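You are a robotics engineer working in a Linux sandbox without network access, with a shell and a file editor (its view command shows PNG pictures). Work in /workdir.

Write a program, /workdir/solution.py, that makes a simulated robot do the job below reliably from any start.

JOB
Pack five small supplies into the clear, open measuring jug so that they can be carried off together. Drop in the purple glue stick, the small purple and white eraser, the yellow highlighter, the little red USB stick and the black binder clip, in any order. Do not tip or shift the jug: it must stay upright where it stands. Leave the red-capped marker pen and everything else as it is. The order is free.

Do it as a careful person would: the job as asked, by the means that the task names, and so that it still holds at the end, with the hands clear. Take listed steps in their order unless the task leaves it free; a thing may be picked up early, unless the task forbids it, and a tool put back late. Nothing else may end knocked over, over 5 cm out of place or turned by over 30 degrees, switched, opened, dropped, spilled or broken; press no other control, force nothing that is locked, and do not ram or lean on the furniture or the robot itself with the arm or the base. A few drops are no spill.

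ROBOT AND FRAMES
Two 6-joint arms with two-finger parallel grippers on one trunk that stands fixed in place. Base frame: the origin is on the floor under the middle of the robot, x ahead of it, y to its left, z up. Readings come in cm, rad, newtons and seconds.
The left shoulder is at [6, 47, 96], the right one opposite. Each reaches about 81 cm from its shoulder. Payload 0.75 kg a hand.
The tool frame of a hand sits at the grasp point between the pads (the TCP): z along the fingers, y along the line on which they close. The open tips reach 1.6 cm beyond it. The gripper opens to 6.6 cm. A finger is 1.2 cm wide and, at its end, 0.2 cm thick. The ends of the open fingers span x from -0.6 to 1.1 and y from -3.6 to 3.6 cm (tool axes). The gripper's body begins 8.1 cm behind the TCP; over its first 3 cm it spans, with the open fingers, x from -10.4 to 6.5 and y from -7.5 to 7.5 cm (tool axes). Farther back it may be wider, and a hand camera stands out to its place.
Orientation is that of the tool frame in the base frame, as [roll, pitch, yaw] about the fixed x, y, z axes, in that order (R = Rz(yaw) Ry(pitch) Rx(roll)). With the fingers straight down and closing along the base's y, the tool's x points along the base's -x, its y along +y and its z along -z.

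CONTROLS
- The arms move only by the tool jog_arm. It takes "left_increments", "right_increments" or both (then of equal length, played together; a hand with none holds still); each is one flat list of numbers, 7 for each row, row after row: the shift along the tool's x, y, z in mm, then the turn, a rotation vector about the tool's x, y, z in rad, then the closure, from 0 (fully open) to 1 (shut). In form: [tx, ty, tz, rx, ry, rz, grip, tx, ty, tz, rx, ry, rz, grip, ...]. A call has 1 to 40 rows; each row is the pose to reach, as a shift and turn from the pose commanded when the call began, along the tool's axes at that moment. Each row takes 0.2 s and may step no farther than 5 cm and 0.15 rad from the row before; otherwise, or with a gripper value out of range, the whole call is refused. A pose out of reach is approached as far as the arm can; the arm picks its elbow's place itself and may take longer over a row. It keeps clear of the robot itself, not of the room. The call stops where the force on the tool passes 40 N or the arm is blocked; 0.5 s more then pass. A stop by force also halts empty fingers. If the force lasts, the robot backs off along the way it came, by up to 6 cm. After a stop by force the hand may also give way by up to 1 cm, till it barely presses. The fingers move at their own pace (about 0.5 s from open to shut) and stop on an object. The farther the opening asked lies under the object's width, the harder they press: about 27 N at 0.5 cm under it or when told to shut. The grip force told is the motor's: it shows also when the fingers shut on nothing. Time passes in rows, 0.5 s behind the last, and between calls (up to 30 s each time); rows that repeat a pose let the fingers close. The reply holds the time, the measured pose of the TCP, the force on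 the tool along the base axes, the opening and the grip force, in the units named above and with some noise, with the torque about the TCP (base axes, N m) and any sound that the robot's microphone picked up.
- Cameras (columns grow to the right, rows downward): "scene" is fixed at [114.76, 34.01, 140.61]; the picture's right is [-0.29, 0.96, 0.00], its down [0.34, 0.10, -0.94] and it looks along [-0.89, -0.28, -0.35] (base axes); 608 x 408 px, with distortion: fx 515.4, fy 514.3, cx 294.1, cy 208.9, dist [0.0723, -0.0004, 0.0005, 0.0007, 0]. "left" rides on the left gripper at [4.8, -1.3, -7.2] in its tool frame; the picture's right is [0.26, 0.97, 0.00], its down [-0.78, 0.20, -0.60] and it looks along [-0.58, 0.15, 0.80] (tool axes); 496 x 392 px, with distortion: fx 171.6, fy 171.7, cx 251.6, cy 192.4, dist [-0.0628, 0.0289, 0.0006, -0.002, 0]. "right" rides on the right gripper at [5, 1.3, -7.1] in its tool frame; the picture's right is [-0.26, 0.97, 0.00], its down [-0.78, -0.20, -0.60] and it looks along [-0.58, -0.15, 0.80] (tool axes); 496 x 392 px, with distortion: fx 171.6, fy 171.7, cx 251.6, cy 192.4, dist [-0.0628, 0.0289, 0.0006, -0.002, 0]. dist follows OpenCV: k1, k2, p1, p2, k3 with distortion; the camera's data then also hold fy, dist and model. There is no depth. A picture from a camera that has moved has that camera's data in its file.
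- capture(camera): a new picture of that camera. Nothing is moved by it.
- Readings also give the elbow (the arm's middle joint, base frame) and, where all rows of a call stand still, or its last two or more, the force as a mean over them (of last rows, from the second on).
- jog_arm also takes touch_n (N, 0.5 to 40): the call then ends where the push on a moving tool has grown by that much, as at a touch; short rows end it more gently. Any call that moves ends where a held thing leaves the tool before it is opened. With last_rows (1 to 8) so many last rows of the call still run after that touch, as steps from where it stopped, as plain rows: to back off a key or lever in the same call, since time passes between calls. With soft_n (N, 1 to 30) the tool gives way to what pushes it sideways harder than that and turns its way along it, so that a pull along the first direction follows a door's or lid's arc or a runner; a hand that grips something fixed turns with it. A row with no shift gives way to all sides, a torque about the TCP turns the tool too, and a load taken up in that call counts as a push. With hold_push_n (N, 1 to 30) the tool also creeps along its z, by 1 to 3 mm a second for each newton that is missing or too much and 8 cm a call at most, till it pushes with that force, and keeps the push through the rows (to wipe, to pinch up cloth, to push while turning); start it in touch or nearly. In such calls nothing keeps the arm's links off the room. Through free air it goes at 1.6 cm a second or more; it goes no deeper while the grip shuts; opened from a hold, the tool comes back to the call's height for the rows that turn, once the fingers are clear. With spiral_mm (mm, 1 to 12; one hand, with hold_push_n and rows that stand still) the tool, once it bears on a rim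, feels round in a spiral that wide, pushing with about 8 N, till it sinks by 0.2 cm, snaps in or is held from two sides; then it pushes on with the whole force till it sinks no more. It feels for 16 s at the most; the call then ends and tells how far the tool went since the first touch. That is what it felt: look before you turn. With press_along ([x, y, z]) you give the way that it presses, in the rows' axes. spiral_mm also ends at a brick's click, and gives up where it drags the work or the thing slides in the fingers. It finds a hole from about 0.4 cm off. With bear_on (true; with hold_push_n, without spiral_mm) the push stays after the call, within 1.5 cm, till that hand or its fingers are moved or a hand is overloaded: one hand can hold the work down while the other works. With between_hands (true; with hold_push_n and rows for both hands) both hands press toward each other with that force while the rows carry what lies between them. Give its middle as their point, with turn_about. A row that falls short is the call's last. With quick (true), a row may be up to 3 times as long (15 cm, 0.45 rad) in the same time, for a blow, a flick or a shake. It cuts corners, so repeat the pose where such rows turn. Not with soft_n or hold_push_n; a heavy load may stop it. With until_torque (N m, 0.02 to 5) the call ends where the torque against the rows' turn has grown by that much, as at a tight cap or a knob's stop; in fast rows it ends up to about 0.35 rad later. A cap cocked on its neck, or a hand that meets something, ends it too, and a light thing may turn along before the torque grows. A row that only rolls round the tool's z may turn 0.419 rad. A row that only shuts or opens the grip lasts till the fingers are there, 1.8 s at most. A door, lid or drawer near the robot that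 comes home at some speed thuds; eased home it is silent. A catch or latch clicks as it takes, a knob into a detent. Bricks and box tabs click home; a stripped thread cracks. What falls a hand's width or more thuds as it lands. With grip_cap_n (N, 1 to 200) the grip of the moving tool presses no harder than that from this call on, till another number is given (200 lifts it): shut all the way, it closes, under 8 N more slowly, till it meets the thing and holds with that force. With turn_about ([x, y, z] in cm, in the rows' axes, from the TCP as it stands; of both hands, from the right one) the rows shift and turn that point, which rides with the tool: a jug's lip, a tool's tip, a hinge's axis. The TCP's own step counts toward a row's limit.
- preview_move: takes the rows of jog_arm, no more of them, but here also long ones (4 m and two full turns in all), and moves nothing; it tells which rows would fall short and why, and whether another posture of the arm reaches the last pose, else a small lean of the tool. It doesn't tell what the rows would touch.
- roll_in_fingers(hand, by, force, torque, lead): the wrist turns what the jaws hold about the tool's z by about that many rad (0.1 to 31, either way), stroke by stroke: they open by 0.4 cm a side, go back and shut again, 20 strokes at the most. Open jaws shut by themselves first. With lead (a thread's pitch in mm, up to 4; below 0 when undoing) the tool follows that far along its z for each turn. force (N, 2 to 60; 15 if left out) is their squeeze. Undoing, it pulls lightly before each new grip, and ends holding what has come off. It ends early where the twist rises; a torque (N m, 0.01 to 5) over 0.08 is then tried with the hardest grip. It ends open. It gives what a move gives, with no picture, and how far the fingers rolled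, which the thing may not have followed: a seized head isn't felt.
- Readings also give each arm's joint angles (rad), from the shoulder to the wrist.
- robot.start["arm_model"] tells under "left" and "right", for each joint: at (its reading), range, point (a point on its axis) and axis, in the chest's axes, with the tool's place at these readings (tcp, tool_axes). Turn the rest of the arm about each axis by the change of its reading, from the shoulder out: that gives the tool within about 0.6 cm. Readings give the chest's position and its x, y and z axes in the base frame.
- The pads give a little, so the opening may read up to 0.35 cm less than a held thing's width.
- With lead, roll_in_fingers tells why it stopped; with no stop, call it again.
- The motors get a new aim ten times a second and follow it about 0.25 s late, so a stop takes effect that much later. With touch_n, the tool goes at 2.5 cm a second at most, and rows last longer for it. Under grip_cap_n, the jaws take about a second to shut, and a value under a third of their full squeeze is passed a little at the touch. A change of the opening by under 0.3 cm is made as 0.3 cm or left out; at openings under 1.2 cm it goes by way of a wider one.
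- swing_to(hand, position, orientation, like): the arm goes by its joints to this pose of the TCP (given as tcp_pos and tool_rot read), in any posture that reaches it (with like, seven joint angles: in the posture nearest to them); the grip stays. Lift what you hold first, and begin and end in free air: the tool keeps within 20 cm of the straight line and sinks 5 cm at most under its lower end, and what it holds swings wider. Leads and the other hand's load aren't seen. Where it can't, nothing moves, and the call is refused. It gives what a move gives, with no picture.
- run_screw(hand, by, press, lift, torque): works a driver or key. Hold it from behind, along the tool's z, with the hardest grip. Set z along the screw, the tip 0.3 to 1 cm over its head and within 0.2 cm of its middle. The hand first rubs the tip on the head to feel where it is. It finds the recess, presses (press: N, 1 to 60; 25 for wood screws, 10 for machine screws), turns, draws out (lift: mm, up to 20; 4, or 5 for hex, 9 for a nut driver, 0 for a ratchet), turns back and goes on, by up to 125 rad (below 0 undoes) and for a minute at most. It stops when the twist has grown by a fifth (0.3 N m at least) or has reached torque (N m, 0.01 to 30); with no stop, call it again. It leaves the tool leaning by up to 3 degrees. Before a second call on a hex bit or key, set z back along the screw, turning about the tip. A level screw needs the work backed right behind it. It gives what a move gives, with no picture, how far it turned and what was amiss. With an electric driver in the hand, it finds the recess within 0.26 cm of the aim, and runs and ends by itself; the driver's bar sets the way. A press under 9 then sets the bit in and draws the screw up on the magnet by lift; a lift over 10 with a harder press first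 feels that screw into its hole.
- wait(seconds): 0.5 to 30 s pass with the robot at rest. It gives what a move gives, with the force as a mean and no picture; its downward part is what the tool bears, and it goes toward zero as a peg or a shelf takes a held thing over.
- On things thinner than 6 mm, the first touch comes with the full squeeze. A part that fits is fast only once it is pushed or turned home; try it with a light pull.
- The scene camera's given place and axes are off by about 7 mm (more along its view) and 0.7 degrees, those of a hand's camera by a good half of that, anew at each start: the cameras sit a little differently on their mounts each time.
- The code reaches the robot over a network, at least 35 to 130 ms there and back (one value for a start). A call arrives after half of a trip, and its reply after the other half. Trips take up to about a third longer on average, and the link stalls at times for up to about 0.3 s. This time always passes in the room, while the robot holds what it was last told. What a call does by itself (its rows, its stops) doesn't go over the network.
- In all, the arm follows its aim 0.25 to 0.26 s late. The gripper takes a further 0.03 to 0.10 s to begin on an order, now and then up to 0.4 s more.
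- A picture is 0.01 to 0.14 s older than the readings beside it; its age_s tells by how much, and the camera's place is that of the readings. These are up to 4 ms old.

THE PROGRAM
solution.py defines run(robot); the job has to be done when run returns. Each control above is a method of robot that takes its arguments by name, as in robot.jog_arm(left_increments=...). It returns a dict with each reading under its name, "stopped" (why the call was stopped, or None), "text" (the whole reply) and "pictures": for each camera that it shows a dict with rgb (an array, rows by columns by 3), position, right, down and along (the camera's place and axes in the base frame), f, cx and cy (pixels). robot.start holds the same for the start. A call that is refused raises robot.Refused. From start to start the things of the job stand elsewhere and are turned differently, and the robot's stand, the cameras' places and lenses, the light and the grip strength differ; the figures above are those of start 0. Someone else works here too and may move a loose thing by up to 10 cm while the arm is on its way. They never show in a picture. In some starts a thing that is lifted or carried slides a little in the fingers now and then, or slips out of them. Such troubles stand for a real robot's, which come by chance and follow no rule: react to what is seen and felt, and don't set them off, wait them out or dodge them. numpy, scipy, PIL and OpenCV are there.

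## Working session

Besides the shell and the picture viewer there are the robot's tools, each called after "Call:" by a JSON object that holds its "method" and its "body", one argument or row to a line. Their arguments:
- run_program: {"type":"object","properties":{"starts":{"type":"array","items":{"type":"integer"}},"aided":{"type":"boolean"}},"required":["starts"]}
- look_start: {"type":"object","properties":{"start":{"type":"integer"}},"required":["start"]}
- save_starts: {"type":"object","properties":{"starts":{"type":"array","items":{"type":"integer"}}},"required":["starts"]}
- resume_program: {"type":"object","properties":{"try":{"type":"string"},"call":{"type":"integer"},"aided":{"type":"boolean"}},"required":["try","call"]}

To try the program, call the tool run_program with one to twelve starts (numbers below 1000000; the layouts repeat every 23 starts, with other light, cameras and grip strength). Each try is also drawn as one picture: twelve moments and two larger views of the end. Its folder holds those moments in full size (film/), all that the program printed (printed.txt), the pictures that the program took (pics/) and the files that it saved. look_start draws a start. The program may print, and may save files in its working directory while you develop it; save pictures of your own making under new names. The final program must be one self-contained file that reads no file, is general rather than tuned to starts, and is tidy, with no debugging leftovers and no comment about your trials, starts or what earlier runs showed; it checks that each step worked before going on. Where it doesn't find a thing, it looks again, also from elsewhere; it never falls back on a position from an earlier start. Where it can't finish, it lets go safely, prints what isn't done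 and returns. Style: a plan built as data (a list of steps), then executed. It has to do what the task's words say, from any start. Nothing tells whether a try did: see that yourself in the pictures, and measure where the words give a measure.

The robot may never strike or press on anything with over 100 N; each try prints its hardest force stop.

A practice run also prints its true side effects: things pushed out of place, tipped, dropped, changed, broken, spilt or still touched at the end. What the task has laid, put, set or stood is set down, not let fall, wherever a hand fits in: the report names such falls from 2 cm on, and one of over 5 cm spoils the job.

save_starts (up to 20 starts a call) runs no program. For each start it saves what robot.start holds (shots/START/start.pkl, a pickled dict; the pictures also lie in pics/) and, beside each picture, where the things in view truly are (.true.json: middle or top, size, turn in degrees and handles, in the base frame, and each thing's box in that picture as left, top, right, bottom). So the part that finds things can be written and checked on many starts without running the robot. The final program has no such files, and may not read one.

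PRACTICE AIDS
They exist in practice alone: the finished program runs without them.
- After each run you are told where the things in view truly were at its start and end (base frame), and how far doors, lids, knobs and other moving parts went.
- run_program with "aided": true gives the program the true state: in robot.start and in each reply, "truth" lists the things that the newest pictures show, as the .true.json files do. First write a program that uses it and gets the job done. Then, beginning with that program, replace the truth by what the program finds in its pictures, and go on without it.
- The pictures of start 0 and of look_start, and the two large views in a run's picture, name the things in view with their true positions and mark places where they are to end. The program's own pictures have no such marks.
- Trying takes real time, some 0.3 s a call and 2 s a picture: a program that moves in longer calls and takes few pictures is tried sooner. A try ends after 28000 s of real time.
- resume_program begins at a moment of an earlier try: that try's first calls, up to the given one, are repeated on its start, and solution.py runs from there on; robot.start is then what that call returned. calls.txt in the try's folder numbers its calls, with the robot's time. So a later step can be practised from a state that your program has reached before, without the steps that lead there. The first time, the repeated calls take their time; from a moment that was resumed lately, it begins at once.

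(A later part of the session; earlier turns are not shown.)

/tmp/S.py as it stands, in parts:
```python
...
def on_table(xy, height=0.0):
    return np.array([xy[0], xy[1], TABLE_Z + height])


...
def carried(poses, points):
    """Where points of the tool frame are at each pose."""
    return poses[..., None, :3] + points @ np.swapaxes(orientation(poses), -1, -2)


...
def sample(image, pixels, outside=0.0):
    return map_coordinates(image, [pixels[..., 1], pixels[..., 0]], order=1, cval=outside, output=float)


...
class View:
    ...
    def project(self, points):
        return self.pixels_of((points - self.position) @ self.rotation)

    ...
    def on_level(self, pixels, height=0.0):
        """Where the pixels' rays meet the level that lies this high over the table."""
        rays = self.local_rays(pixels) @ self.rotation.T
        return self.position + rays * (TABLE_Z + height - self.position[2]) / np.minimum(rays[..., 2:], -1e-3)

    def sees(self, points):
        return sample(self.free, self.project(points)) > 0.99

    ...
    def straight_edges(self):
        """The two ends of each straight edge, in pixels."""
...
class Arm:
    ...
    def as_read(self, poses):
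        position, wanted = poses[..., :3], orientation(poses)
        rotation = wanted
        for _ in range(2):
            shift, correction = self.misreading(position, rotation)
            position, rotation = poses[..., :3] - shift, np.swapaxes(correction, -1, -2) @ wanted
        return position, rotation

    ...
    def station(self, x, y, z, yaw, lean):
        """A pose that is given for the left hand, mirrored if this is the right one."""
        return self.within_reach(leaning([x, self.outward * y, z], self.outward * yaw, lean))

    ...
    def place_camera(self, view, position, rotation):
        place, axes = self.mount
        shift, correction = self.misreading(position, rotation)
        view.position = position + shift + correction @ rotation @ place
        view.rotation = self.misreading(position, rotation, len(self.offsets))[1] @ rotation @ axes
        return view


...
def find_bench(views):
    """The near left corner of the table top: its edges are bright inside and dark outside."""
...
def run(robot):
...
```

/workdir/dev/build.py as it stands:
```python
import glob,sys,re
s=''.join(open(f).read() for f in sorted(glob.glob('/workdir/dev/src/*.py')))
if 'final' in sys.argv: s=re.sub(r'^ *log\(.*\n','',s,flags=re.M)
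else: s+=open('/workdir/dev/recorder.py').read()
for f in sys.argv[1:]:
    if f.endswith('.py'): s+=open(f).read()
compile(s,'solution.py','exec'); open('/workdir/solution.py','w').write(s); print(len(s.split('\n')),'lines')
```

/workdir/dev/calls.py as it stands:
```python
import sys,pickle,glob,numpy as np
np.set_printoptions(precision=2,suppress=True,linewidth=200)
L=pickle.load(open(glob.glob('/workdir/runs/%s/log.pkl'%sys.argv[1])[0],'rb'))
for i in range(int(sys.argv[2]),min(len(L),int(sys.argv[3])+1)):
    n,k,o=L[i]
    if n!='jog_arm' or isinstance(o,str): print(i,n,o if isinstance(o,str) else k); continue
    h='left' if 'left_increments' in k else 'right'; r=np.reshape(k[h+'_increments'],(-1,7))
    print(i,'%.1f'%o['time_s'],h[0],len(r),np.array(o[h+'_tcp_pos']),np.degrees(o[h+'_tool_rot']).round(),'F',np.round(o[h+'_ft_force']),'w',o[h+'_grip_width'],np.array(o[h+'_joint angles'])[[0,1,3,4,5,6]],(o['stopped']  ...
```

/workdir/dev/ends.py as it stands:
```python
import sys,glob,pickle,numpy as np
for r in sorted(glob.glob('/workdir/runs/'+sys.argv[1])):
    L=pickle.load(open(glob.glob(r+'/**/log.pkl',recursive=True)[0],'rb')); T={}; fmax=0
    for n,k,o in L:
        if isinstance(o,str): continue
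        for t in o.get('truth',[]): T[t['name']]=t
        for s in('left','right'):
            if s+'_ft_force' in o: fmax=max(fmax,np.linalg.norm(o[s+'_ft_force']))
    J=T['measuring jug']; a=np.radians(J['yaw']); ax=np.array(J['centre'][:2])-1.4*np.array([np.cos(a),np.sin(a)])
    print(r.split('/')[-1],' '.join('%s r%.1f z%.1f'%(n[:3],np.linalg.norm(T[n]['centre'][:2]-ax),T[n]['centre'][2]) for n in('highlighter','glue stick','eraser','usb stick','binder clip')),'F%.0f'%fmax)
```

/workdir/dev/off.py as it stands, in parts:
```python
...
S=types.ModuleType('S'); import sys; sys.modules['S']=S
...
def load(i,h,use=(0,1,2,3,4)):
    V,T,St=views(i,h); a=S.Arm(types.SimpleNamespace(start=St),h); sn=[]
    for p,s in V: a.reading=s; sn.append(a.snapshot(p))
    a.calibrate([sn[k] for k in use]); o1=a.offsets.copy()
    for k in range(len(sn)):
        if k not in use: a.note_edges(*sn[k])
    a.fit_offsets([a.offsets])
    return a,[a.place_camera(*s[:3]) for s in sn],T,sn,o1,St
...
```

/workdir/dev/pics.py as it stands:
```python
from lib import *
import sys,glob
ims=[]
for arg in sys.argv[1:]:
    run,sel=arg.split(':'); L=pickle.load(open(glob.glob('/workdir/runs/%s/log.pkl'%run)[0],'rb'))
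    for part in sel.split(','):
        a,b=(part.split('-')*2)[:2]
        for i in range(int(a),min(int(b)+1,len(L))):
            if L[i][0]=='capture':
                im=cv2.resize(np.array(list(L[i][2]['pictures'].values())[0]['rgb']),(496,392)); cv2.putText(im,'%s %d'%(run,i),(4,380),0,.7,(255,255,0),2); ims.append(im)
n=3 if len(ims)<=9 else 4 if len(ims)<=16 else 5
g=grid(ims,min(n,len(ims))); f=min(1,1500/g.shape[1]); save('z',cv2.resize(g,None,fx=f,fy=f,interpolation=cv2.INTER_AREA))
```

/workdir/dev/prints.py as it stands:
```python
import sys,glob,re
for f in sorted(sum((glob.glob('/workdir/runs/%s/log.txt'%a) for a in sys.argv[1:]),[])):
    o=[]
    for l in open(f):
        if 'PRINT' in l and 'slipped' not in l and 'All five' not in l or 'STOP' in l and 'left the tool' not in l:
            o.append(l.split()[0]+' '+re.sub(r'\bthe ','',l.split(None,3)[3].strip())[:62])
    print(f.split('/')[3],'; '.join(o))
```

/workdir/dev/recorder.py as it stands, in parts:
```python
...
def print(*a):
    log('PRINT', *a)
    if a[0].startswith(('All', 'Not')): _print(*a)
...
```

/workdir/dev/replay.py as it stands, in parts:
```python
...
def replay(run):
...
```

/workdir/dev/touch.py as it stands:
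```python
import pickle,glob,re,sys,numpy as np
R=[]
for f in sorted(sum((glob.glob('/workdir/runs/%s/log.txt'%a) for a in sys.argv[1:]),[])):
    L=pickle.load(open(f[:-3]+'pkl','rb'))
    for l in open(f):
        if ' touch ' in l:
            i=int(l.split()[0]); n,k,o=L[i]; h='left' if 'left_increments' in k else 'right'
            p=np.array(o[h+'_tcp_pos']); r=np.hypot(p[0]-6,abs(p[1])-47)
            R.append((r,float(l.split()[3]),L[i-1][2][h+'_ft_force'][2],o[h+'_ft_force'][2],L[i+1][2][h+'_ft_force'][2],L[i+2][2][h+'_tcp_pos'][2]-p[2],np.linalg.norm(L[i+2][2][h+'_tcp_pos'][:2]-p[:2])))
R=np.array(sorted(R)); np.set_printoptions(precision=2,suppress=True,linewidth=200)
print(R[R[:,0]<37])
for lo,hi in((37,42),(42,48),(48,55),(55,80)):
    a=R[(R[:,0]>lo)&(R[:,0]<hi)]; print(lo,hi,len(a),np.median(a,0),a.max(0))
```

Call:
{"method": "run_program", "body": {
  "starts": [39,62,85,58,59,60,61,64,66,67,125,126],
  "aided": true
}}

```text
start 39: the program ran to its end; ended at 249 s after 167 calls; force stops 0; side effects: none; picture: runs/020_start39/film.png
truly, at the start (base frame, cm): glue stick middle [49.6, 11.7, 89.8], turned -70.0 degrees; measuring jug middle [29.6, 1.4, 92.2], turned 88.0 degrees; eraser middle [39.4, 17.8, 85.6], turned 64.0 degrees; highlighter middle [46.6, -24.4, 85.8], turned -71.0 degrees; usb stick middle [43.1, -13.3, 85.4], turned -81.0 degrees; binder clip middle [28.3, -36.8, 85.8], turned -22.0 degrees; marker pen middle [39.0, 27.0, 85.9], turned 0.0 degrees; ink pad middle [61.0, 48.0, 85.8], turned -90.0 degrees
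truly, at the end (base frame, cm): glue stick middle [30.1, -1.3, 91.6], turned -99.0 degrees; measuring jug middle [29.6, 1.3, 92.2], turned 88.0 degrees; highlighter middle [29.7, 0.1, 89.9], turned -114.0 degrees; binder clip middle [27.6, -0.6, 91.9], turned -40.0 degrees; marker pen middle [39.0, 27.0, 85.9], turned 0.0 degrees; ink pad middle [61.0, 48.0, 85.8], turned -90.0 degrees; index card middle [58.0, 30.0, 85.1], turned -86.0 degrees
truly, parts that move: pen case lid turns from 0 (shut) to 100 (open) degrees: -0 at the start, -0 to -0 on the way, -0 at the end; pen case lid turns from 0 (shut) to 100 (open) degrees: -0 at the start, -0 to -0 on the way, -0 at the end; pen case lid turns from 0 (shut) to 100 (open) degrees: -0 at the start, -0 to -0 on the way, -0 at the end; pen button slides from 0 (shut) to 5 (open) mm: -0 at the start, -0 to -0 on the way, -0 at the end; main switch turns from 0 (shut) to 90 (open) degrees: 90 at the start, 90 to 90 on the way, 90 at the end
All five supplies are in the jug.
setbacks 0 cpu 23

start 62: the program ran to its end; ended at 256 s after 169 calls; force stops 0; side effects: none; picture: runs/020_start62/film.png
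truly, at the start (base frame, cm): glue stick middle [49.6, 11.7, 89.8], turned -70.0 degrees; measuring jug middle [29.6, 1.4, 92.2], turned 88.0 degrees; eraser middle [39.4, 17.8, 85.6], turned 65.0 degrees; highlighter middle [46.6, -24.4, 85.8], turned -71.0 degrees; usb stick middle [43.1, -13.3, 85.4], turned -81.0 degrees; binder clip middle [28.3, -36.8, 85.8], turned -22.0 degrees; marker pen middle [39.0, 27.0, 85.9], turned 0.0 degrees; ink pad middle [61.0, 48.0, 85.8], turned -90.0 degrees
truly, at the end (base frame, cm): glue stick middle [28.9, -1.4, 89.4], turned -77.0 degrees; measuring jug middle [29.6, 1.4, 92.2], turned 88.0 degrees; eraser middle [27.4, 2.4, 88.5], turned 173.0 degrees; highlighter middle [31.3, 0.1, 90.3], turned -92.0 degrees; usb stick middle [27.5, 0.2, 89.7], turned -160.0 degrees; binder clip middle [27.9, -3.3, 87.9], turned -32.0 degrees; marker pen middle [39.0, 27.0, 85.9], turned 0.0 degrees; ink pad middle [61.0, 48.0, 85.8], turned -90.0 degrees; index card middle [58.0, 30.0, 85.1], turned -86.0 degrees
truly, parts that move: pen case lid turns from 0 (shut) to 100 (open) degrees: -0 at the start, -0 to -0 on the way, -0 at the end; pen case lid turns from 0 (shut) to 100 (open) degrees: -0 at the start, -0 to -0 on the way, -0 at the end; pen case lid turns from 0 (shut) to 100 (open) degrees: -0 at the start, -0 to -0 on the way, -0 at the end; emergency stop slides from 0 (shut) to 8 (open) mm: 0 at the start, 0 to 0 on the way, 0 at the end; pen button slides from 0 (shut) to 5 (open) mm: -0 at the start, -0 to -0 on the way, -0 at the end; main switch turns from 0 (shut) to 90 (open) degrees: 90 at the start, 90 to 90 on the way, 90 at the end
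All five supplies are in the jug.
setbacks 0 cpu 21

start 85: the program ran to its end; ended at 253 s after 168 calls; force stops 0; side effects: none; picture: runs/020_start85/film.png
truly, at the start (base frame, cm): glue stick middle [49.6, 11.7, 89.8], turned -70.0 degrees; measuring jug middle [29.6, 1.4, 92.2], turned 88.0 degrees; eraser middle [39.4, 17.8, 85.6], turned 65.0 degrees; highlighter middle [46.6, -24.4, 85.8], turned -71.0 degrees; usb stick middle [43.1, -13.3, 85.4], turned -81.0 degrees; binder clip middle [28.3, -36.8, 85.8], turned -22.0 degrees; marker pen middle [39.0, 27.0, 85.9], turned 0.0 degrees; ink pad middle [61.0, 48.0, 85.8], turned -90.0 degrees
truly, at the end (base frame, cm): glue stick middle [29.8, -1.7, 91.5], turned -88.0 degrees; measuring jug middle [29.6, 1.4, 92.2], turned 88.0 degrees; highlighter middle [29.9, 0.0, 90.0], turned -112.0 degrees; binder clip middle [27.3, -0.3, 91.9], turned -25.0 degrees; marker pen middle [39.0, 27.0, 85.9], turned 0.0 degrees; ink pad middle [61.0, 48.0, 85.8], turned -90.0 degrees; index card middle [58.0, 30.0, 85.1], turned -86.0 degrees
truly, parts that move: pen case lid turns from 0 (shut) to 100 (open) degrees: -0 at the start, -0 to -0 on the way, -0 at the end; pen case lid turns from 0 (shut) to 100 (open) degrees: -0 at the start, -0 to -0 on the way, -0 at the end; pen case lid turns from 0 (shut) to 100 (open) degrees: -0 at the start, -0 to -0 on the way, -0 at the end; emergency stop slides from 0 (shut) to 8 (open) mm: 0 at the start, 0 to 0 on the way, 0 at the end; pen button slides from 0 (shut) to 5 (open) mm: -0 at the start, -0 to -0 on the way, -0 at the end; main switch turns from 0 (shut) to 90 (open) degrees: 90 at the start, 90 to 90 on the way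, 90 at the end
All five supplies are in the jug.
setbacks 0 cpu 22

start 58: the program ran to its end; ended at 326 s after 214 calls; force stops 0; side effects: none; picture: runs/020_start58/film.png
truly, at the start (base frame, cm): glue stick middle [60.1, 8.9, 89.8], turned -151.0 degrees; measuring jug middle [43.4, 2.0, 92.2], turned -102.0 degrees; eraser middle [42.0, 24.2, 85.6], turned -134.0 degrees; highlighter middle [55.1, -16.6, 85.8], turned -4.0 degrees; usb stick middle [38.7, -17.2, 85.4], turned 78.0 degrees; binder clip middle [44.3, -16.2, 85.8], turned 152.0 degrees; marker pen middle [49.0, 32.0, 85.9], turned 0.0 degrees
truly, at the end (base frame, cm): glue stick middle [44.8, 3.1, 89.1], turned -155.0 degrees; measuring jug middle [43.4, 1.9, 92.2], turned -102.0 degrees; eraser middle [42.1, 1.3, 89.3], turned 144.0 degrees; highlighter middle [43.0, 4.2, 89.8], turned -112.0 degrees; usb stick middle [43.3, 4.4, 91.7], turned -131.0 degrees; binder clip middle [46.8, 2.7, 87.9], turned 92.0 degrees; marker pen middle [49.0, 32.0, 85.9], turned 0.0 degrees
truly, parts that move: pen case lid turns from 0 (shut) to 100 (open) degrees: -0 at the start, -0 to -0 on the way, -0 at the end; pen button slides from 0 (shut) to 5 (open) mm: -0 at the start, -0 to -0 on the way, -0 at the end; pen case lid turns from 0 (shut) to 100 (open) degrees: -0 at the start, -0 to -0 on the way, -0 at the end; pen case lid turns from 0 (shut) to 100 (open) degrees: -0 at the start, -0 to -0 on the way, -0 at the end; main switch turns from 0 (shut) to 90 (open) degrees: 90 at the start, 90 to 90 on the way, 90 at the end
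All five supplies are in the jug.
setbacks 2 cpu 32

start 59: the program ran to its end; ended at 276 s after 177 calls; force stops 0; side effects: none; picture: runs/020_start59/film.png
truly, at the start (base frame, cm): glue stick middle [59.2, 10.1, 89.8], turned -47.0 degrees; measuring jug middle [42.1, 3.1, 92.2], turned 3.0 degrees; eraser middle [43.8, 18.5, 85.6], turned 76.0 degrees; highlighter middle [60.3, -25.5, 85.8], turned 8.0 degrees; usb stick middle [52.7, -10.6, 85.4], turned 147.0 degrees; binder clip middle [41.8, -34.3, 85.8], turned 10.0 degrees; marker pen middle [49.0, 32.0, 85.9], turned 0.0 degrees
truly, at the end (base frame, cm): glue stick middle [40.6, 1.8, 91.6], turned -76.0 degrees; measuring jug middle [42.0, 3.1, 92.2], turned 3.0 degrees; eraser middle [37.1, 3.8, 88.5], turned 84.0 degrees; highlighter middle [40.9, 3.1, 90.0], turned -130.0 degrees; binder clip middle [39.1, 6.5, 90.2], turned -109.0 degrees; marker pen middle [49.0, 32.0, 85.9], turned 0.0 degrees
truly, parts that move: pen case lid turns from 0 (shut) to 100 (open) degrees: -0 at the start, -0 to -0 on the way, -0 at the end; pen button slides from 0 (shut) to 5 (open) mm: -0 at the start, -0 to -0 on the way, -0 at the end; pen case lid turns from 0 (shut) to 100 (open) degrees: -0 at the start, -0 to -0 on the way, -0 at the end; pen case lid turns from 0 (shut) to 100 (open) degrees: -0 at the start, -0 to -0 on the way, -0 at the end; main switch turns from 0 (shut) to 90 (open) degrees: 90 at the start, 90 to 90 on the way, 90 at the end
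All five supplies are in the jug.
setbacks 0 cpu 20

start 60: the program ran to its end; ended at 336 s after 220 calls; force stops 0; side effects: none; picture: runs/020_start60/film.png
truly, at the start (base frame, cm): glue stick middle [47.9, 19.6, 89.8], turned -117.0 degrees; measuring jug middle [39.0, 3.5, 92.2], turned -90.0 degrees; eraser middle [38.6, 16.8, 85.6], turned 82.0 degrees; highlighter middle [35.8, -19.0, 85.8], turned 14.0 degrees; usb stick middle [39.0, -9.1, 85.4], turned -147.0 degrees; binder clip middle [32.3, -32.5, 85.8], turned -178.0 degrees; marker pen middle [39.0, 32.0, 85.9], turned 0.0 degrees; ink pad middle [61.0, 53.0, 85.8], turned -90.0 degrees; blank ballpoint pen middle [59.9, -12.4, 86.2], turned -90.0 degrees; index card middle [58.0, 35.0, 85.1], turned -86.0 degrees
truly, at the end (base frame, cm): glue stick middle [39.9, 4.2, 91.5], turned 174.0 degrees; measuring jug middle [39.0, 3.5, 92.2], turned -90.0 degrees; highlighter middle [39.0, 5.3, 89.9], turned -113.0 degrees; binder clip middle [36.4, 7.7, 87.9], turned -135.0 degrees; marker pen middle [39.0, 32.0, 85.9], turned 0.0 degrees; index card middle [58.0, 35.0, 85.1], turned -86.0 degrees; ink pad middle [61.0, 53.0, 85.8], turned -90.0 degrees
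truly, parts that move: pen case lid turns from 0 (shut) to 100 (open) degrees: -0 at the start, -0 to -0 on the way, -0 at the end; pen case lid turns from 0 (shut) to 100 (open) degrees: -0 at the start, -0 to -0 on the way, -0 at the end; pen case lid turns from 0 (shut) to 100 (open) degrees: -0 at the start, -0 to -0 on the way, -0 at the end; pen button slides from 0 (shut) to 5 (open) mm: -0 at the start, -0 to -0 on the way, -0 at the end; main switch turns from 0 (shut) to 90 (open) degrees: 90 at the start, 90 to 90 on the way, 90 at the end
All five supplies are in the jug.
setbacks 2 cpu 28

start 61: the program ran to its end; ended at 281 s after 176 calls; force stops 0; side effects: none; picture: runs/020_start61/film.png
truly, at the start (base frame, cm): glue stick middle [40.3, 19.7, 89.8], turned 102.0 degrees; measuring jug middle [41.8, 3.3, 92.2], turned -72.0 degrees; eraser middle [32.8, 27.3, 85.6], turned 38.0 degrees; highlighter middle [54.6, -5.6, 85.8], turned 96.0 degrees; usb stick middle [35.5, -12.5, 85.4], turned 16.0 degrees; binder clip middle [46.4, -28.8, 85.8], turned 65.0 degrees; marker pen middle [44.0, 32.0, 85.9], turned 0.0 degrees
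truly, at the end (base frame, cm): glue stick middle [41.7, 4.0, 91.8], turned 102.0 degrees; measuring jug middle [41.8, 3.3, 92.2], turned -72.0 degrees; highlighter middle [41.5, 4.9, 89.9], turned -117.0 degrees; binder clip middle [39.4, 5.8, 89.6], turned -128.0 degrees; marker pen middle [44.0, 32.0, 85.9], turned 0.0 degrees
truly, parts that move: pen case lid turns from 0 (shut) to 100 (open) degrees: -0 at the start, -0 to -0 on the way, -0 at the end; pen case lid turns from 0 (shut) to 100 (open) degrees: -0 at the start, -0 to -0 on the way, -0 at the end; pen case lid turns from 0 (shut) to 100 (open) degrees: -0 at the start, -0 to -0 on the way, -0 at the end; emergency stop slides from 0 (shut) to 8 (open) mm: 0 at the start, 0 to 0 on the way, 0 at the end; pen button slides from 0 (shut) to 5 (open) mm: -0 at the start, -0 to -0 on the way, -0 at the end; top drawer unit drawer slides from 0 (shut) to 455 (open) mm: 0 at the start, 0 to 0 on the way, 0 at the end; main switch turns from 0 (shut) to 90 (open) degrees: 90 at the start, 90 to 90 on the way, 90 at the end
All five supplies are in the jug.
setbacks 3 cpu 27

start 64: the program ran to its end; ended at 277 s after 183 calls; force stops 0; side effects: none; picture: runs/020_start64/film.png
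truly, at the start (base frame, cm): glue stick middle [56.2, 12.4, 89.8], turned 58.0 degrees; measuring jug middle [38.5, -1.4, 92.2], turned -11.0 degrees; eraser middle [42.0, 17.2, 85.6], turned -124.0 degrees; highlighter middle [50.0, -30.7, 85.8], turned -16.0 degrees; usb stick middle [40.9, -17.2, 85.4], turned -33.0 degrees; binder clip middle [31.8, -32.8, 85.8], turned 0.0 degrees; marker pen middle [44.0, 27.0, 85.9], turned 0.0 degrees
truly, at the end (base frame, cm): glue stick middle [38.0, -2.2, 91.6], turned 65.0 degrees; measuring jug middle [38.5, -1.4, 92.2], turned -11.0 degrees; eraser middle [33.9, -1.4, 88.5], turned 92.0 degrees; highlighter middle [37.2, -0.9, 89.9], turned -123.0 degrees; binder clip middle [36.6, 2.4, 87.9], turned -154.0 degrees; marker pen middle [44.0, 27.0, 85.9], turned 0.0 degrees
truly, parts that move: pen case lid turns from 0 (shut) to 100 (open) degrees: -0 at the start, -0 to -0 on the way, -0 at the end; pen case lid turns from 0 (shut) to 100 (open) degrees: -0 at the start, -0 to -0 on the way, -0 at the end; pen case lid turns from 0 (shut) to 100 (open) degrees: -0 at the start, -0 to -0 on the way, -0 at the end; pen button slides from 0 (shut) to 5 (open) mm: -0 at the start, -0 to -0 on the way, -0 at the end; main switch turns from 0 (shut) to 90 (open) degrees: 90 at the start, 90 to 90 on the way, 90 at the end
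All five supplies are in the jug.
setbacks 1 cpu 23

start 66: the program ran to its end; ended at 282 s after 184 calls; force stops 0; side effects: none; picture: runs/020_start66/film.png
truly, at the start (base frame, cm): glue stick middle [47.3, 19.3, 89.8], turned -166.0 degrees; measuring jug middle [33.6, 0.7, 92.2], turned 97.0 degrees; eraser middle [30.0, 18.3, 85.6], turned 172.0 degrees; highlighter middle [40.4, -20.2, 85.8], turned -10.0 degrees; usb stick middle [30.3, -25.9, 85.4], turned 119.0 degrees; binder clip middle [37.5, -30.1, 85.8], turned 31.0 degrees; marker pen middle [39.0, 27.0, 85.9], turned 0.0 degrees; ink pad middle [61.0, 48.0, 85.8], turned -90.0 degrees; blank ballpoint pen middle [59.9, -17.4, 86.2], turned -90.0 degrees; blank ballpoint pen middle [59.9, -14.6, 86.2], turned 90.0 degrees
truly, at the end (base frame, cm): glue stick middle [33.9, -2.2, 91.5], turned 170.0 degrees; measuring jug middle [33.6, 0.7, 92.2], turned 97.0 degrees; highlighter middle [34.5, -1.0, 90.0], turned -121.0 degrees; marker pen middle [39.0, 27.0, 85.9], turned 0.0 degrees; ink pad middle [61.0, 48.0, 85.8], turned -90.0 degrees; index card middle [58.0, 30.0, 85.1], turned -86.0 degrees
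truly, parts that move: pen case lid turns from 0 (shut) to 100 (open) degrees: -0 at the start, -0 to -0 on the way, -0 at the end; pen case lid turns from 0 (shut) to 100 (open) degrees: -0 at the start, -0 to -0 on the way, -0 at the end; pen case lid turns from 0 (shut) to 100 (open) degrees: -0 at the start, -0 to -0 on the way, -0 at the end; pen button slides from 0 (shut) to 5 (open) mm: -0 at the start, -0 to -0 on the way, -0 at the end; top drawer unit drawer slides from 0 (shut) to 455 (open) mm: 0 at the start, 0 to 0 on the way, 0 at the end; main switch turns from 0 (shut) to 90 (open) degrees: 90 at the start, 90 to 90 on the way, 90 at the end
All five supplies are in the jug.
setbacks 1 cpu 26

start 67: the program ran to its end; ended at 277 s after 175 calls; force stops 0; side effects: none; picture: runs/020_start67/film.png
truly, at the start (base frame, cm): glue stick middle [53.2, 16.7, 89.8], turned -3.0 degrees; measuring jug middle [50.4, -2.9, 92.2], turned 171.0 degrees; eraser middle [39.5, 15.5, 85.6], turned 60.0 degrees; highlighter middle [54.6, -32.0, 85.8], turned -141.0 degrees; usb stick middle [52.9, -15.1, 85.4], turned 137.0 degrees; binder clip middle [51.1, -42.6, 85.8], turned 45.0 degrees; marker pen middle [49.0, 22.0, 85.9], turned 0.0 degrees
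truly, at the end (base frame, cm): glue stick middle [50.8, -2.9, 91.6], turned -14.0 degrees; measuring jug middle [50.3, -2.9, 92.2], turned 171.0 degrees; highlighter middle [52.2, -3.1, 90.0], turned 40.0 degrees; binder clip middle [53.3, -5.7, 92.4], turned 126.0 degrees; marker pen middle [49.0, 22.0, 85.9], turned 0.0 degrees
truly, parts that move: pen case lid turns from 0 (shut) to 100 (open) degrees: -0 at the start, -0 to -0 on the way, -0 at the end; pen case lid turns from 0 (shut) to 100 (open) degrees: -0 at the start, -0 to -0 on the way, -0 at the end; pen case lid turns from 0 (shut) to 100 (open) degrees: -0 at the start, -0 to -0 on the way, -0 at the end; pen button slides from 0 (shut) to 5 (open) mm: -0 at the start, -0 to -0 on the way, -0 at the end
All five supplies are in the jug.
setbacks 0 cpu 21

start 125: the program ran to its end; ended at 264 s after 170 calls; force stops 0; side effects: none; picture: runs/020_start125/film.png
truly, at the start (base frame, cm): glue stick middle [54.2, 17.4, 89.8], turned 115.0 degrees; measuring jug middle [36.7, -9.4, 92.2], turned -3.0 degrees; eraser middle [34.4, 9.2, 85.6], turned -19.0 degrees; highlighter middle [49.8, -33.1, 85.8], turned 52.0 degrees; usb stick middle [51.1, -22.5, 85.4], turned 72.0 degrees; binder clip middle [34.7, -40.2, 85.8], turned -169.0 degrees; marker pen middle [44.0, 22.0, 85.9], turned 0.0 degrees
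truly, at the end (base frame, cm): glue stick middle [35.1, -9.1, 88.7], turned 118.0 degrees; measuring jug middle [36.6, -9.4, 92.2], turned -3.0 degrees; highlighter middle [36.6, -10.2, 90.3], turned -131.0 degrees; binder clip middle [34.8, -7.1, 89.7], turned -155.0 degrees; marker pen middle [44.0, 22.0, 85.9], turned 0.0 degrees
truly, parts that move: pen case lid turns from 0 (shut) to 100 (open) degrees: -0 at the start, -0 to -0 on the way, -0 at the end; pen case lid turns from 0 (shut) to 100 (open) degrees: -0 at the start, -0 to -0 on the way, -0 at the end; pen case lid turns from 0 (shut) to 100 (open) degrees: -0 at the start, -0 to -0 on the way, -0 at the end; emergency stop slides from 0 (shut) to 8 (open) mm: 0 at the start, 0 to 0 on the way, 0 at the end; main switch turns from 0 (shut) to 90 (open) degrees: 90 at the start, 90 to 90 on the way, 90 at the end; top drawer unit drawer slides from 0 (shut) to 455 (open) mm: 0 at the start, 0 to 0 on the way, 0 at the end
All five supplies are in the jug.
setbacks 0 cpu 21

start 126: the program ran to its end; ended at 285 s after 178 calls; force stops 1, the hardest at 40 N; side effects: none; picture: runs/020_start126/film.png
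truly, at the start (base frame, cm): glue stick middle [59.0, 19.9, 89.8], turned 39.0 degrees; measuring jug middle [51.6, -3.6, 92.2], turned -178.0 degrees; eraser middle [45.5, 7.4, 85.6], turned 173.0 degrees; highlighter middle [57.0, -17.4, 85.8], turned 114.0 degrees; usb stick middle [39.8, -14.7, 85.4], turned 118.0 degrees; binder clip middle [49.7, -34.9, 85.8], turned -141.0 degrees; marker pen middle [49.0, 22.0, 85.9], turned 0.0 degrees
truly, at the end (base frame, cm): glue stick middle [51.6, -4.8, 91.1], turned -38.0 degrees; measuring jug middle [51.6, -3.6, 92.2], turned -178.0 degrees; highlighter middle [53.1, -3.1, 90.0], turned -135.0 degrees; usb stick middle [55.4, -2.9, 89.5], turned 56.0 degrees; binder clip middle [56.2, -5.1, 90.6], turned 159.0 degrees; marker pen middle [49.0, 22.0, 85.9], turned 0.0 degrees
truly, parts that move: pen case lid turns from 0 (shut) to 100 (open) degrees: -0 at the start, -0 to -0 on the way, -0 at the end; pen case lid turns from 0 (shut) to 100 (open) degrees: -0 at the start, -0 to -0 on the way, -0 at the end; pen case lid turns from 0 (shut) to 100 (open) degrees: -0 at the start, -0 to -0 on the way, -0 at the end; pen button slides from 0 (shut) to 5 (open) mm: -0 at the start, -0 to -0 on the way, -0 at the end; emergency stop slides from 0 (shut) to 8 (open) mm: 0 at the start, 0 to 0 on the way, 0 at the end; main switch turns from 0 (shut) to 90 (open) degrees: 90 at the start, 90 to 90 on the way, 90 at the end; top drawer unit drawer slides from 0 (shut) to 455 (open) mm: 0 at the start, 0 to 0 on the way, 0 at the end
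All five supplies are in the jug.
setbacks 0 cpu 21
```

```bash
cd /workdir/dev && python build.py final; python prints.py '020*'; python ends.py '020*'; python touch.py '020*'; grep -B6 -A5 STOP /workdir/runs/020_start126/log.txt | cut -c1-220; python drops.py '020*' | tail -8
```

```text
1428 lines
020_start125 
020_start126 90 stopped in row 1 (left hand): force on tool passed its limit a
020_start39 
020_start58 19 locate_bench: edges of bench are not to be seen; 39 locate_bench: edges of bench are not to be seen
020_start59 
020_start60 83 close_in: eraser is not where it was; 120 hover: hand has no room at USB stick
020_start61 29 choose_grasp: no hand can get at highlighter; 31 choose_grasp: no hand can get at highlighter; 33 choose_grasp: no hand can get at highlighter
020_start62 
020_start64 129 close_in: binder clip is not where it was
020_start66 130 grip: fingers did not get binder clip
020_start67 
020_start85 
020_start125 hig r1.6 z90.3 glu r0.2 z88.7 era r3.1 z88.3 usb r3.3 z87.1 bin r2.3 z89.7 F28
020_start126 hig r0.5 z90.0 glu r1.9 z91.1 era r2.9 z87.8 usb r2.5 z89.5 bin r3.6 z90.6 F28
020_start39 hig r0.2 z89.9 glu r1.3 z91.6 era r0.8 z86.0 usb r3.1 z86.8 bin r2.0 z91.9 F25
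020_start58 hig r1.2 z89.8 glu r1.1 z89.1 era r2.5 z89.3 usb r1.2 z91.7 bin r3.2 z87.9 F28
020_start59 hig r0.3 z90.0 glu r1.2 z91.6 era r3.6 z88.5 usb r2.2 z87.1 bin r3.8 z90.2 F30
020_start60 hig r0.4 z89.9 glu r1.1 z91.5 era r1.7 z86.5 usb r2.2 z86.3 bin r3.8 z87.9 F30
020_start61 hig r0.3 z89.9 glu r0.7 z91.8 era r1.1 z86.0 usb r3.3 z86.3 bin r2.3 z89.6 F28
020_start62 hig r1.8 z90.3 glu r1.5 z89.4 era r3.2 z88.5 usb r2.1 z89.7 bin r3.7 z87.9 F25
020_start64 hig r0.2 z89.9 glu r1.4 z91.6 era r3.2 z88.5 usb r0.8 z85.8 bin r3.6 z87.9 F24
020_start66 hig r0.8 z90.0 glu r1.5 z91.5 era r1.2 z86.0 usb r2.5 z86.3 bin r2.4 z89.1 F25
020_start67 hig r0.5 z90.0 glu r0.9 z91.6 era r2.8 z88.7 usb r3.1 z87.0 bin r3.0 z92.4 F29
020_start85 hig r0.3 z90.0 glu r1.7 z91.5 era r1.3 z86.5 usb r2.8 z86.3 bin r2.3 z91.9 F27
[[23.52  0.02  7.3  22.    8.5   0.03  0.18]
 [23.54  0.02  7.6  22.    3.4   0.02  0.13]
 [23.63  0.05  8.3  22.8   5.    0.    0.21]
 [27.    0.01  6.5  19.3   6.6   0.01  0.18]
 [29.83 -0.07  6.7  16.1   5.9   0.04  0.08]
 [30.77  0.01  7.2  24.9   2.4  -0.01  0.13]
 [32.55  0.03  7.   20.9   3.6  -0.01  0.22]
 [32.88  0.11  5.8  22.9   7.2   0.02  0.1 ]
 [35.26 -0.01  6.4  12.8   5.    0.01  0.06]
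 [35.95  0.01  6.3  18.5   3.8   0.    0.18]]
37 42 4 [38.25  0.01  6.65 16.1   3.35  0.01  0.09] [41.82  0.03  7.8  17.1   6.9   0.05  0.12]
42 48 21 [45.81  0.02  6.   16.1   1.7   0.    0.12] [47.63  0.2   7.   20.3   5.5   0.05  0.27]
48 55 9 [50.86  0.14  5.2  13.1   3.1   0.01  0.13] [54.31  0.18  9.8  19.7  16.2   0.09  0.61]
55 80 7 [58.41  0.09  4.3  12.2   2.4   0.04  0.14] [63.21  0.16  9.6  18.7  18.7   0.1   0.42]
 82 136.2     saw era2(46.6,7.7)0.79 USB5(40.4,-15.2)0.16 mar7(53.6,22.7)0.27
 82 136.2   aim [46.63  7.71] [-0.04  0.27] -4.92
 85 139.7     saw era2(46.9,7.5)0.58 USB5(40.4,-15.4)0.17
 85 139.7   aim [46.91  7.51] [ 0.28 -0.2 ] 1.11
 87 143.7   touch 0.18 [-12.5, 13.8, 9.8] False
 88 144.9   touch 0.18 [-11.3, 6.3, 16.2] False
 90 146.7 STOP stopped in row 1 (left hand): the force on the tool passed its limit at 40 N (the readings are from after the stop); the commanded pose is now the measured one
 90 146.7       truth eraser [ 45.6   7.4  85.6 172.    0. ]
 91 147.9       truth eraser [ 45.6   7.5  85.6 173.    0. ]
 91 147.9   grip [0.33 0.23 0.18] [0.3  0.13 0.06] 2.09 0.60
 92 149.6       truth eraser [ 45.5   7.8  89.9 173.    2. ]
 93 150.6       truth eraser [ 45.6   7.5  91.6 173.    1. ]
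60 rms [0.22, 0.28, 0.32, 0.35, 0.38] mean [-0.11, -0.11, -0.02, -0.21, -0.04]
```

```bash
cd /workdir/dev && python calls.py 020_start126 85 92; python pics.py 020_start58:1-9,20-29,40-49
```

```text
85 capture {'camera': 'left'}
86 141.4 l 4 [42.06  8.3  88.13] [179. -39.  -3.] F [-9. 13.  3.] w 5.03 [ 1.01  0.48  1.66 -0.85  0.75 -1.62] 
87 143.7 l 8 [43.59  7.96 86.31] [179. -40.  -3.] F [-12.  14.  10.] w 5.09 [ 0.99  0.54  1.62 -0.88  0.71 -1.6 ] 
88 144.9 l 3 [43.67  7.88 86.31] [178. -40.  -3.] F [-11.   6.  16.] w 5.11 [ 0.99  0.55  1.62 -0.88  0.7  -1.6 ] 
89 145.8 l 1 [43.67  7.91 86.3 ] [179. -39.  -3.] F [-10.   9.   6.] w 5.04 [ 0.99  0.55  1.62 -0.87  0.7  -1.62] 
90 146.7 l 3 [43.98  8.41 86.31] [179. -39.  -3.] F [-2.  3. -1.] w 2.1 [ 0.98  0.54  1.62 -0.85  0.71 -1.64] stopped in row 1 (left hand): the force on the tool passed i
91 147.9 l 3 [43.98  8.44 86.31] [179. -39.  -3.] F [ 1. -0.  1.] w 2.09 [ 0.98  0.54  1.62 -0.85  0.71 -1.63] 
92 149.6 l 5 [43.78  8.68 90.58] [-179.  -38.   -4.] F [-2.  2. -9.] w 2.09 [ 0.98  0.47  1.57 -0.74  0.82 -1.79] 
```

View /workdir/pics/z.png

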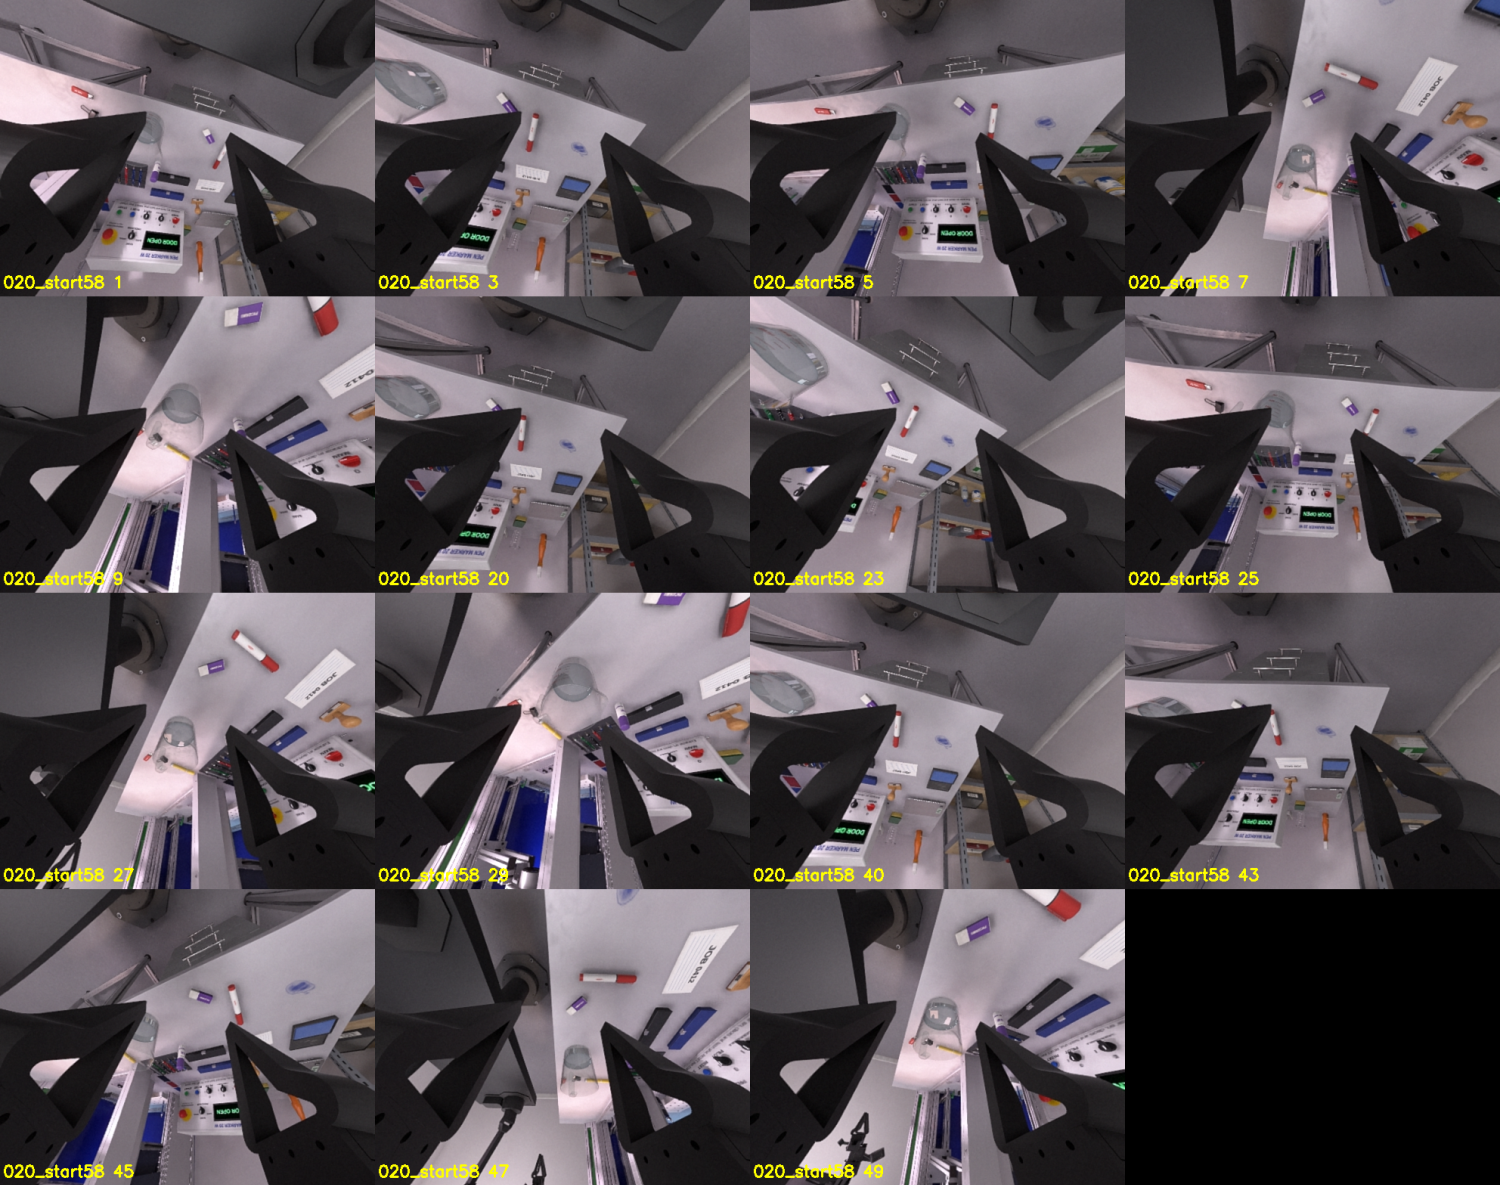

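```bash
cd /workdir/dev && python replay.py '020*' && cat > bench.py <<'EOF'
import pickle,glob,sys,numpy as np
from off import S
np.set_printoptions(precision=2,suppress=True,linewidth=200)
for f in sorted(sum((glob.glob('/tmp/rep/%s.pkl'%a) for a in sys.argv[1:]),[])):
    V=pickle.load(open(f,'rb'))[:10]; b=np.array(V[9].T['marker pen']['centre'][:2])+[-14,31]; out=[]; bad=[]
    for v in V[:5]:
        ends=v.on_level(v.straight_edges()); run,mid=np.abs(ends[:,1]-ends[:,0]),ends.mean(1); st=-np.eye(3)[1]
        i,o=([S.sample(v.grey,v.project(mid+s*d*st),np.nan) for d in(1,3,6)] for s in(1,-1)); r=np.min(i,0)/np.max(o,0); r1=i[0]/o[0]
        for k in np.flatnonzero((run[:,1]<.06*run[:,0])&(mid[:,1]>35)&(mid[:,1]<85)&(np.abs(ends[...,0].min(1)-b[0]-9)<13)&(np.linalg.norm(mid-v.position,axis=1)<65)):
            if abs(mid[k,1]-b[1])<1.5: out.append('%d:%.0f/%.2f/%.2f'%(v.call,run[k,0],r[k],r1[k]))
            elif r[k]>1.0: bad.append('%d:%+.0f %.0f/%.2f'%(v.call,mid[k,1]-b[1],run[k,0],r[k]))
    e=S.find_bench(V); print(f[9:-4],b,None if e is None else e-b,*out,'| bad',*bad)
EOF
python bench.py '016*' '019*' '020*'
```

```text
016_start100 [30. 63.] [-0.05 -0.46] 1:67/1.74/3.42 3:12/1.86/1.87 5:32/1.10/1.23 | bad
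016_start78 [30. 58.] [-0.2   0.16] 1:63/0.95/1.91 3:29/1.88/3.68 3:13/1.88/1.92 5:32/1.24/1.27 | bad
016_start79 [30. 53.] [ 0.21 -0.35] 1:35/1.89/2.82 1:8/1.67/1.74 3:31/2.23/4.42 3:18/1.89/1.99 5:37/2.11/2.17 | bad
016_start80 [35. 53.] [-0.1  -0.02] 1:25/1.02/2.80 1:17/1.86/1.98 3:55/3.05/3.84 5:40/1.71/1.88 | bad
016_start92 [30. 58.] [-0.24 -0.02] 1:67/1.14/2.30 3:12/1.86/1.89 5:36/1.62/1.68 | bad
016_start93 [30. 58.] [-0.06 -0.79] 1:60/0.81/2.02 3:10/1.87/1.88 5:32/2.16/2.29 | bad
016_start94 [30. 63.] [-0.4  -0.48] 1:33/1.65/4.70 1:20/2.02/2.16 3:17/2.11/2.11 5:30/0.47/1.36 | bad
016_start95 [35. 53.] [-0.04 -0.25] 1:18/1.87/2.56 1:19/1.78/1.94 5:32/2.02/2.26 | bad
016_start96 [30. 58.] [-0.03  0.66] 1:62/1.06/2.06 3:14/1.92/1.96 5:10/nan/2.57 | bad
016_start97 [30. 63.] [-0.29 -0.4 ] 3:15/1.99/2.00 | bad
016_start98 [30. 58.] [0.1  0.41] 1:62/0.84/1.85 3:11/1.82/1.89 | bad
016_start99 [30. 53.] [-0.08  0.1 ] 1:29/1.73/1.86 3:69/2.39/4.90 5:36/2.11/2.24 | bad
019_start16 [25. 58.] [-0.2  -0.29] 1:39/1.91/2.12 3:72/2.23/4.17 5:10/1.58/2.80 5:10/nan/2.02 | bad
019_start35 [35. 63.] [-0.04  0.13] 1:69/2.15/4.33 | bad
019_start36 [35. 63.] [-0.18 -0.59] 1:26/2.05/2.14 3:11/1.86/1.92 5:43/1.11/2.72 | bad
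019_start37 [25. 63.] [ 0.01 -0.22] 1:72/1.13/2.29 3:20/2.21/2.25 | bad
019_start38 [30. 63.] [-0.09  0.48] 3:16/1.94/2.08 5:33/1.31/2.04 | bad
019_start39 [25. 58.] [-0.33 -0.38] 1:63/0.94/2.01 3:16/1.93/1.98 5:20/1.50/2.02 | bad
019_start40 [30. 63.] [0.06 0.53] 1:72/1.09/2.15 3:15/1.92/1.93 | bad 1:-28 2/1.05
019_start41 [30. 58.] [-0.11 -0.03] 1:16/2.18/2.42 1:17/1.62/1.80 3:15/1.95/1.95 5:8/nan/2.02 | bad
019_start42 [30. 53.] [-0.02 -0.34] 1:55/1.99/3.03 5:39/2.15/2.44 | bad
019_start43 [25. 58.] [-0.03  0.2 ] 1:67/0.97/1.88 3:18/1.89/2.01 5:31/0.51/1.30 | bad
019_start44 [35. 53.] [-0.02 -0.18] 1:27/1.85/1.94 3:7/1.72/1.81 5:38/2.57/2.57 | bad
019_start45 [30. 58.] [-0.11 -0.43] 1:60/0.85/1.94 3:14/1.84/1.85 5:37/1.16/1.26 | bad
020_start125 [30. 53.] [ 0.18 -0.35] 1:33/0.63/2.58 1:13/1.53/1.72 3:71/1.51/2.46 5:37/2.04/2.13 | bad
020_start126 [35. 53.] [-0.19  0.02] 1:56/1.77/2.79 3:53/3.07/3.79 5:37/2.68/2.70 | bad
020_start39 [25. 58.] [-0.33 -0.26] 1:37/1.90/2.07 3:15/1.99/1.99 5:20/1.50/2.02 | bad
020_start58 [35. 63.] None | bad
020_start59 [35. 63.] [-0.08 -0.26] 1:70/2.33/3.82 3:12/1.99/2.04 5:35/1.48/1.61 | bad
020_start60 [25. 63.] [ 0.01 -0.22] 1:68/1.04/1.95 3:20/1.93/1.95 5:28/0.33/1.18 | bad
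020_start61 [30. 63.] [-0.02 -0.61] 3:16/1.92/1.94 5:33/1.08/1.20 | bad
020_start62 [25. 58.] [-0.3  -0.24] 1:38/1.88/2.11 3:15/1.93/1.93 5:20/1.51/2.00 | bad
020_start64 [30. 58.] [-0.1  -0.05] 1:34/1.81/1.97 3:15/1.91/1.95 5:9/1.86/2.69 5:7/nan/2.08 | bad
020_start66 [25. 58.] [-0.08  0.11] 1:38/1.86/2.09 3:19/2.03/2.04 5:32/0.61/1.40 | bad
020_start67 [35. 53.] [0.04 0.01] 1:19/1.11/2.77 1:20/1.70/1.89 3:55/3.93/4.78 5:37/2.76/2.77 | bad
020_start85 [25. 58.] [-0.27 -0.38] 1:64/0.83/1.78 3:17/1.95/1.97 5:13/nan/2.16 | bad
```

```bash
cd /workdir/dev && cat > look.py <<'EOF'
import pickle,numpy as np,itertools
from off import S
from replay import replay
V,arms=replay('020_start58'); a=arms['left']; v=V[1]; R=[]
for x,y,z,yaw,lean in itertools.product((31,35,39,42),(38,44,50),(112,),(-.3,0,.3,.6,1.0),(0,0.15)):
    p=a.station(x,y,z,yaw,lean); a.place_camera(v,*a.as_read(p)); L=[]
    for bx,by in itertools.product((25,30,35),(53,58,63)):
        P=S.on_table([bx,by])+np.arange(0,26,.5)[:,None]*[1,0,0]; ok=v.sees(P)&v.sees(P+[0,6,0])&v.sees(P-[0,6,0])
        L.append((np.linalg.norm(np.diff(v.project(P),axis=0),axis=1)*ok[1:]).sum())
    R.append((round(min(L)),x,y,z,yaw,lean,np.round(L).tolist(),round(S.carried(p,a.shape)[:,0].max(),1)))
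for r in sorted(R)[::-1][:14]+[r for r in R if r[1:6]==(31,38,112,0,0)]: print(*r)
print([round(S.carried(a.station(*l),a.shape)[:,0].max(),1) for l in S.LOOKOUTS])
EOF
python look.py
```

```text
137 39 44 112 -0.3 0.15 [137.0, 143.0, 144.0, 158.0, 164.0, 166.0, 137.0, 141.0, 145.0] 49.9
135 39 50 112 -0.3 0.15 [139.0, 142.0, 142.0, 159.0, 163.0, 163.0, 135.0, 135.0, 138.0] 49.9
134 42 38 112 0 0.15 [148.0, 165.0, 164.0, 170.0, 181.0, 180.0, 134.0, 134.0, 135.0] 52.7
133 42 44 112 0 0.15 [133.0, 142.0, 159.0, 155.0, 164.0, 181.0, 147.0, 135.0, 134.0] 52.7
131 42 38 112 -0.3 0 [145.0, 149.0, 143.0, 167.0, 172.0, 167.0, 131.0, 133.0, 148.0] 54.6
129 39 38 112 -0.3 0.15 [144.0, 145.0, 129.0, 166.0, 168.0, 152.0, 143.0, 149.0, 161.0] 49.9
128 42 44 112 -0.3 0 [146.0, 144.0, 148.0, 168.0, 166.0, 171.0, 128.0, 128.0, 130.0] 54.6
125 42 50 112 -0.3 0.15 [125.0, 128.0, 127.0, 147.0, 151.0, 151.0, 155.0, 159.0, 164.0] 52.9
125 42 50 112 -0.3 0 [144.0, 146.0, 144.0, 165.0, 168.0, 166.0, 136.0, 125.0, 126.0] 54.6
123 42 44 112 -0.3 0.15 [123.0, 128.0, 128.0, 146.0, 152.0, 153.0, 160.0, 166.0, 174.0] 52.9
120 42 50 112 0 0.15 [120.0, 128.0, 143.0, 142.0, 150.0, 164.0, 150.0, 147.0, 135.0] 52.7
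117 39 50 112 0.3 0.15 [126.0, 147.0, 169.0, 146.0, 147.0, 140.0, 127.0, 122.0, 117.0] 49.9
113 42 50 112 0.6 0.15 [113.0, 154.0, 158.0, 135.0, 148.0, 136.0, 139.0, 128.0, 119.0] 52.2
112 42 50 112 0.3 0.15 [112.0, 134.0, 157.0, 135.0, 155.0, 156.0, 144.0, 136.0, 130.0] 52.9
30 31 38 112 0 0 [89.0, 91.0, 90.0, 56.0, 58.0, 58.0, 39.0, 30.0, 30.0] 43.5
[np.float64(42.9), np.float64(44.2), np.float64(48.5), np.float64(47.3)]
```

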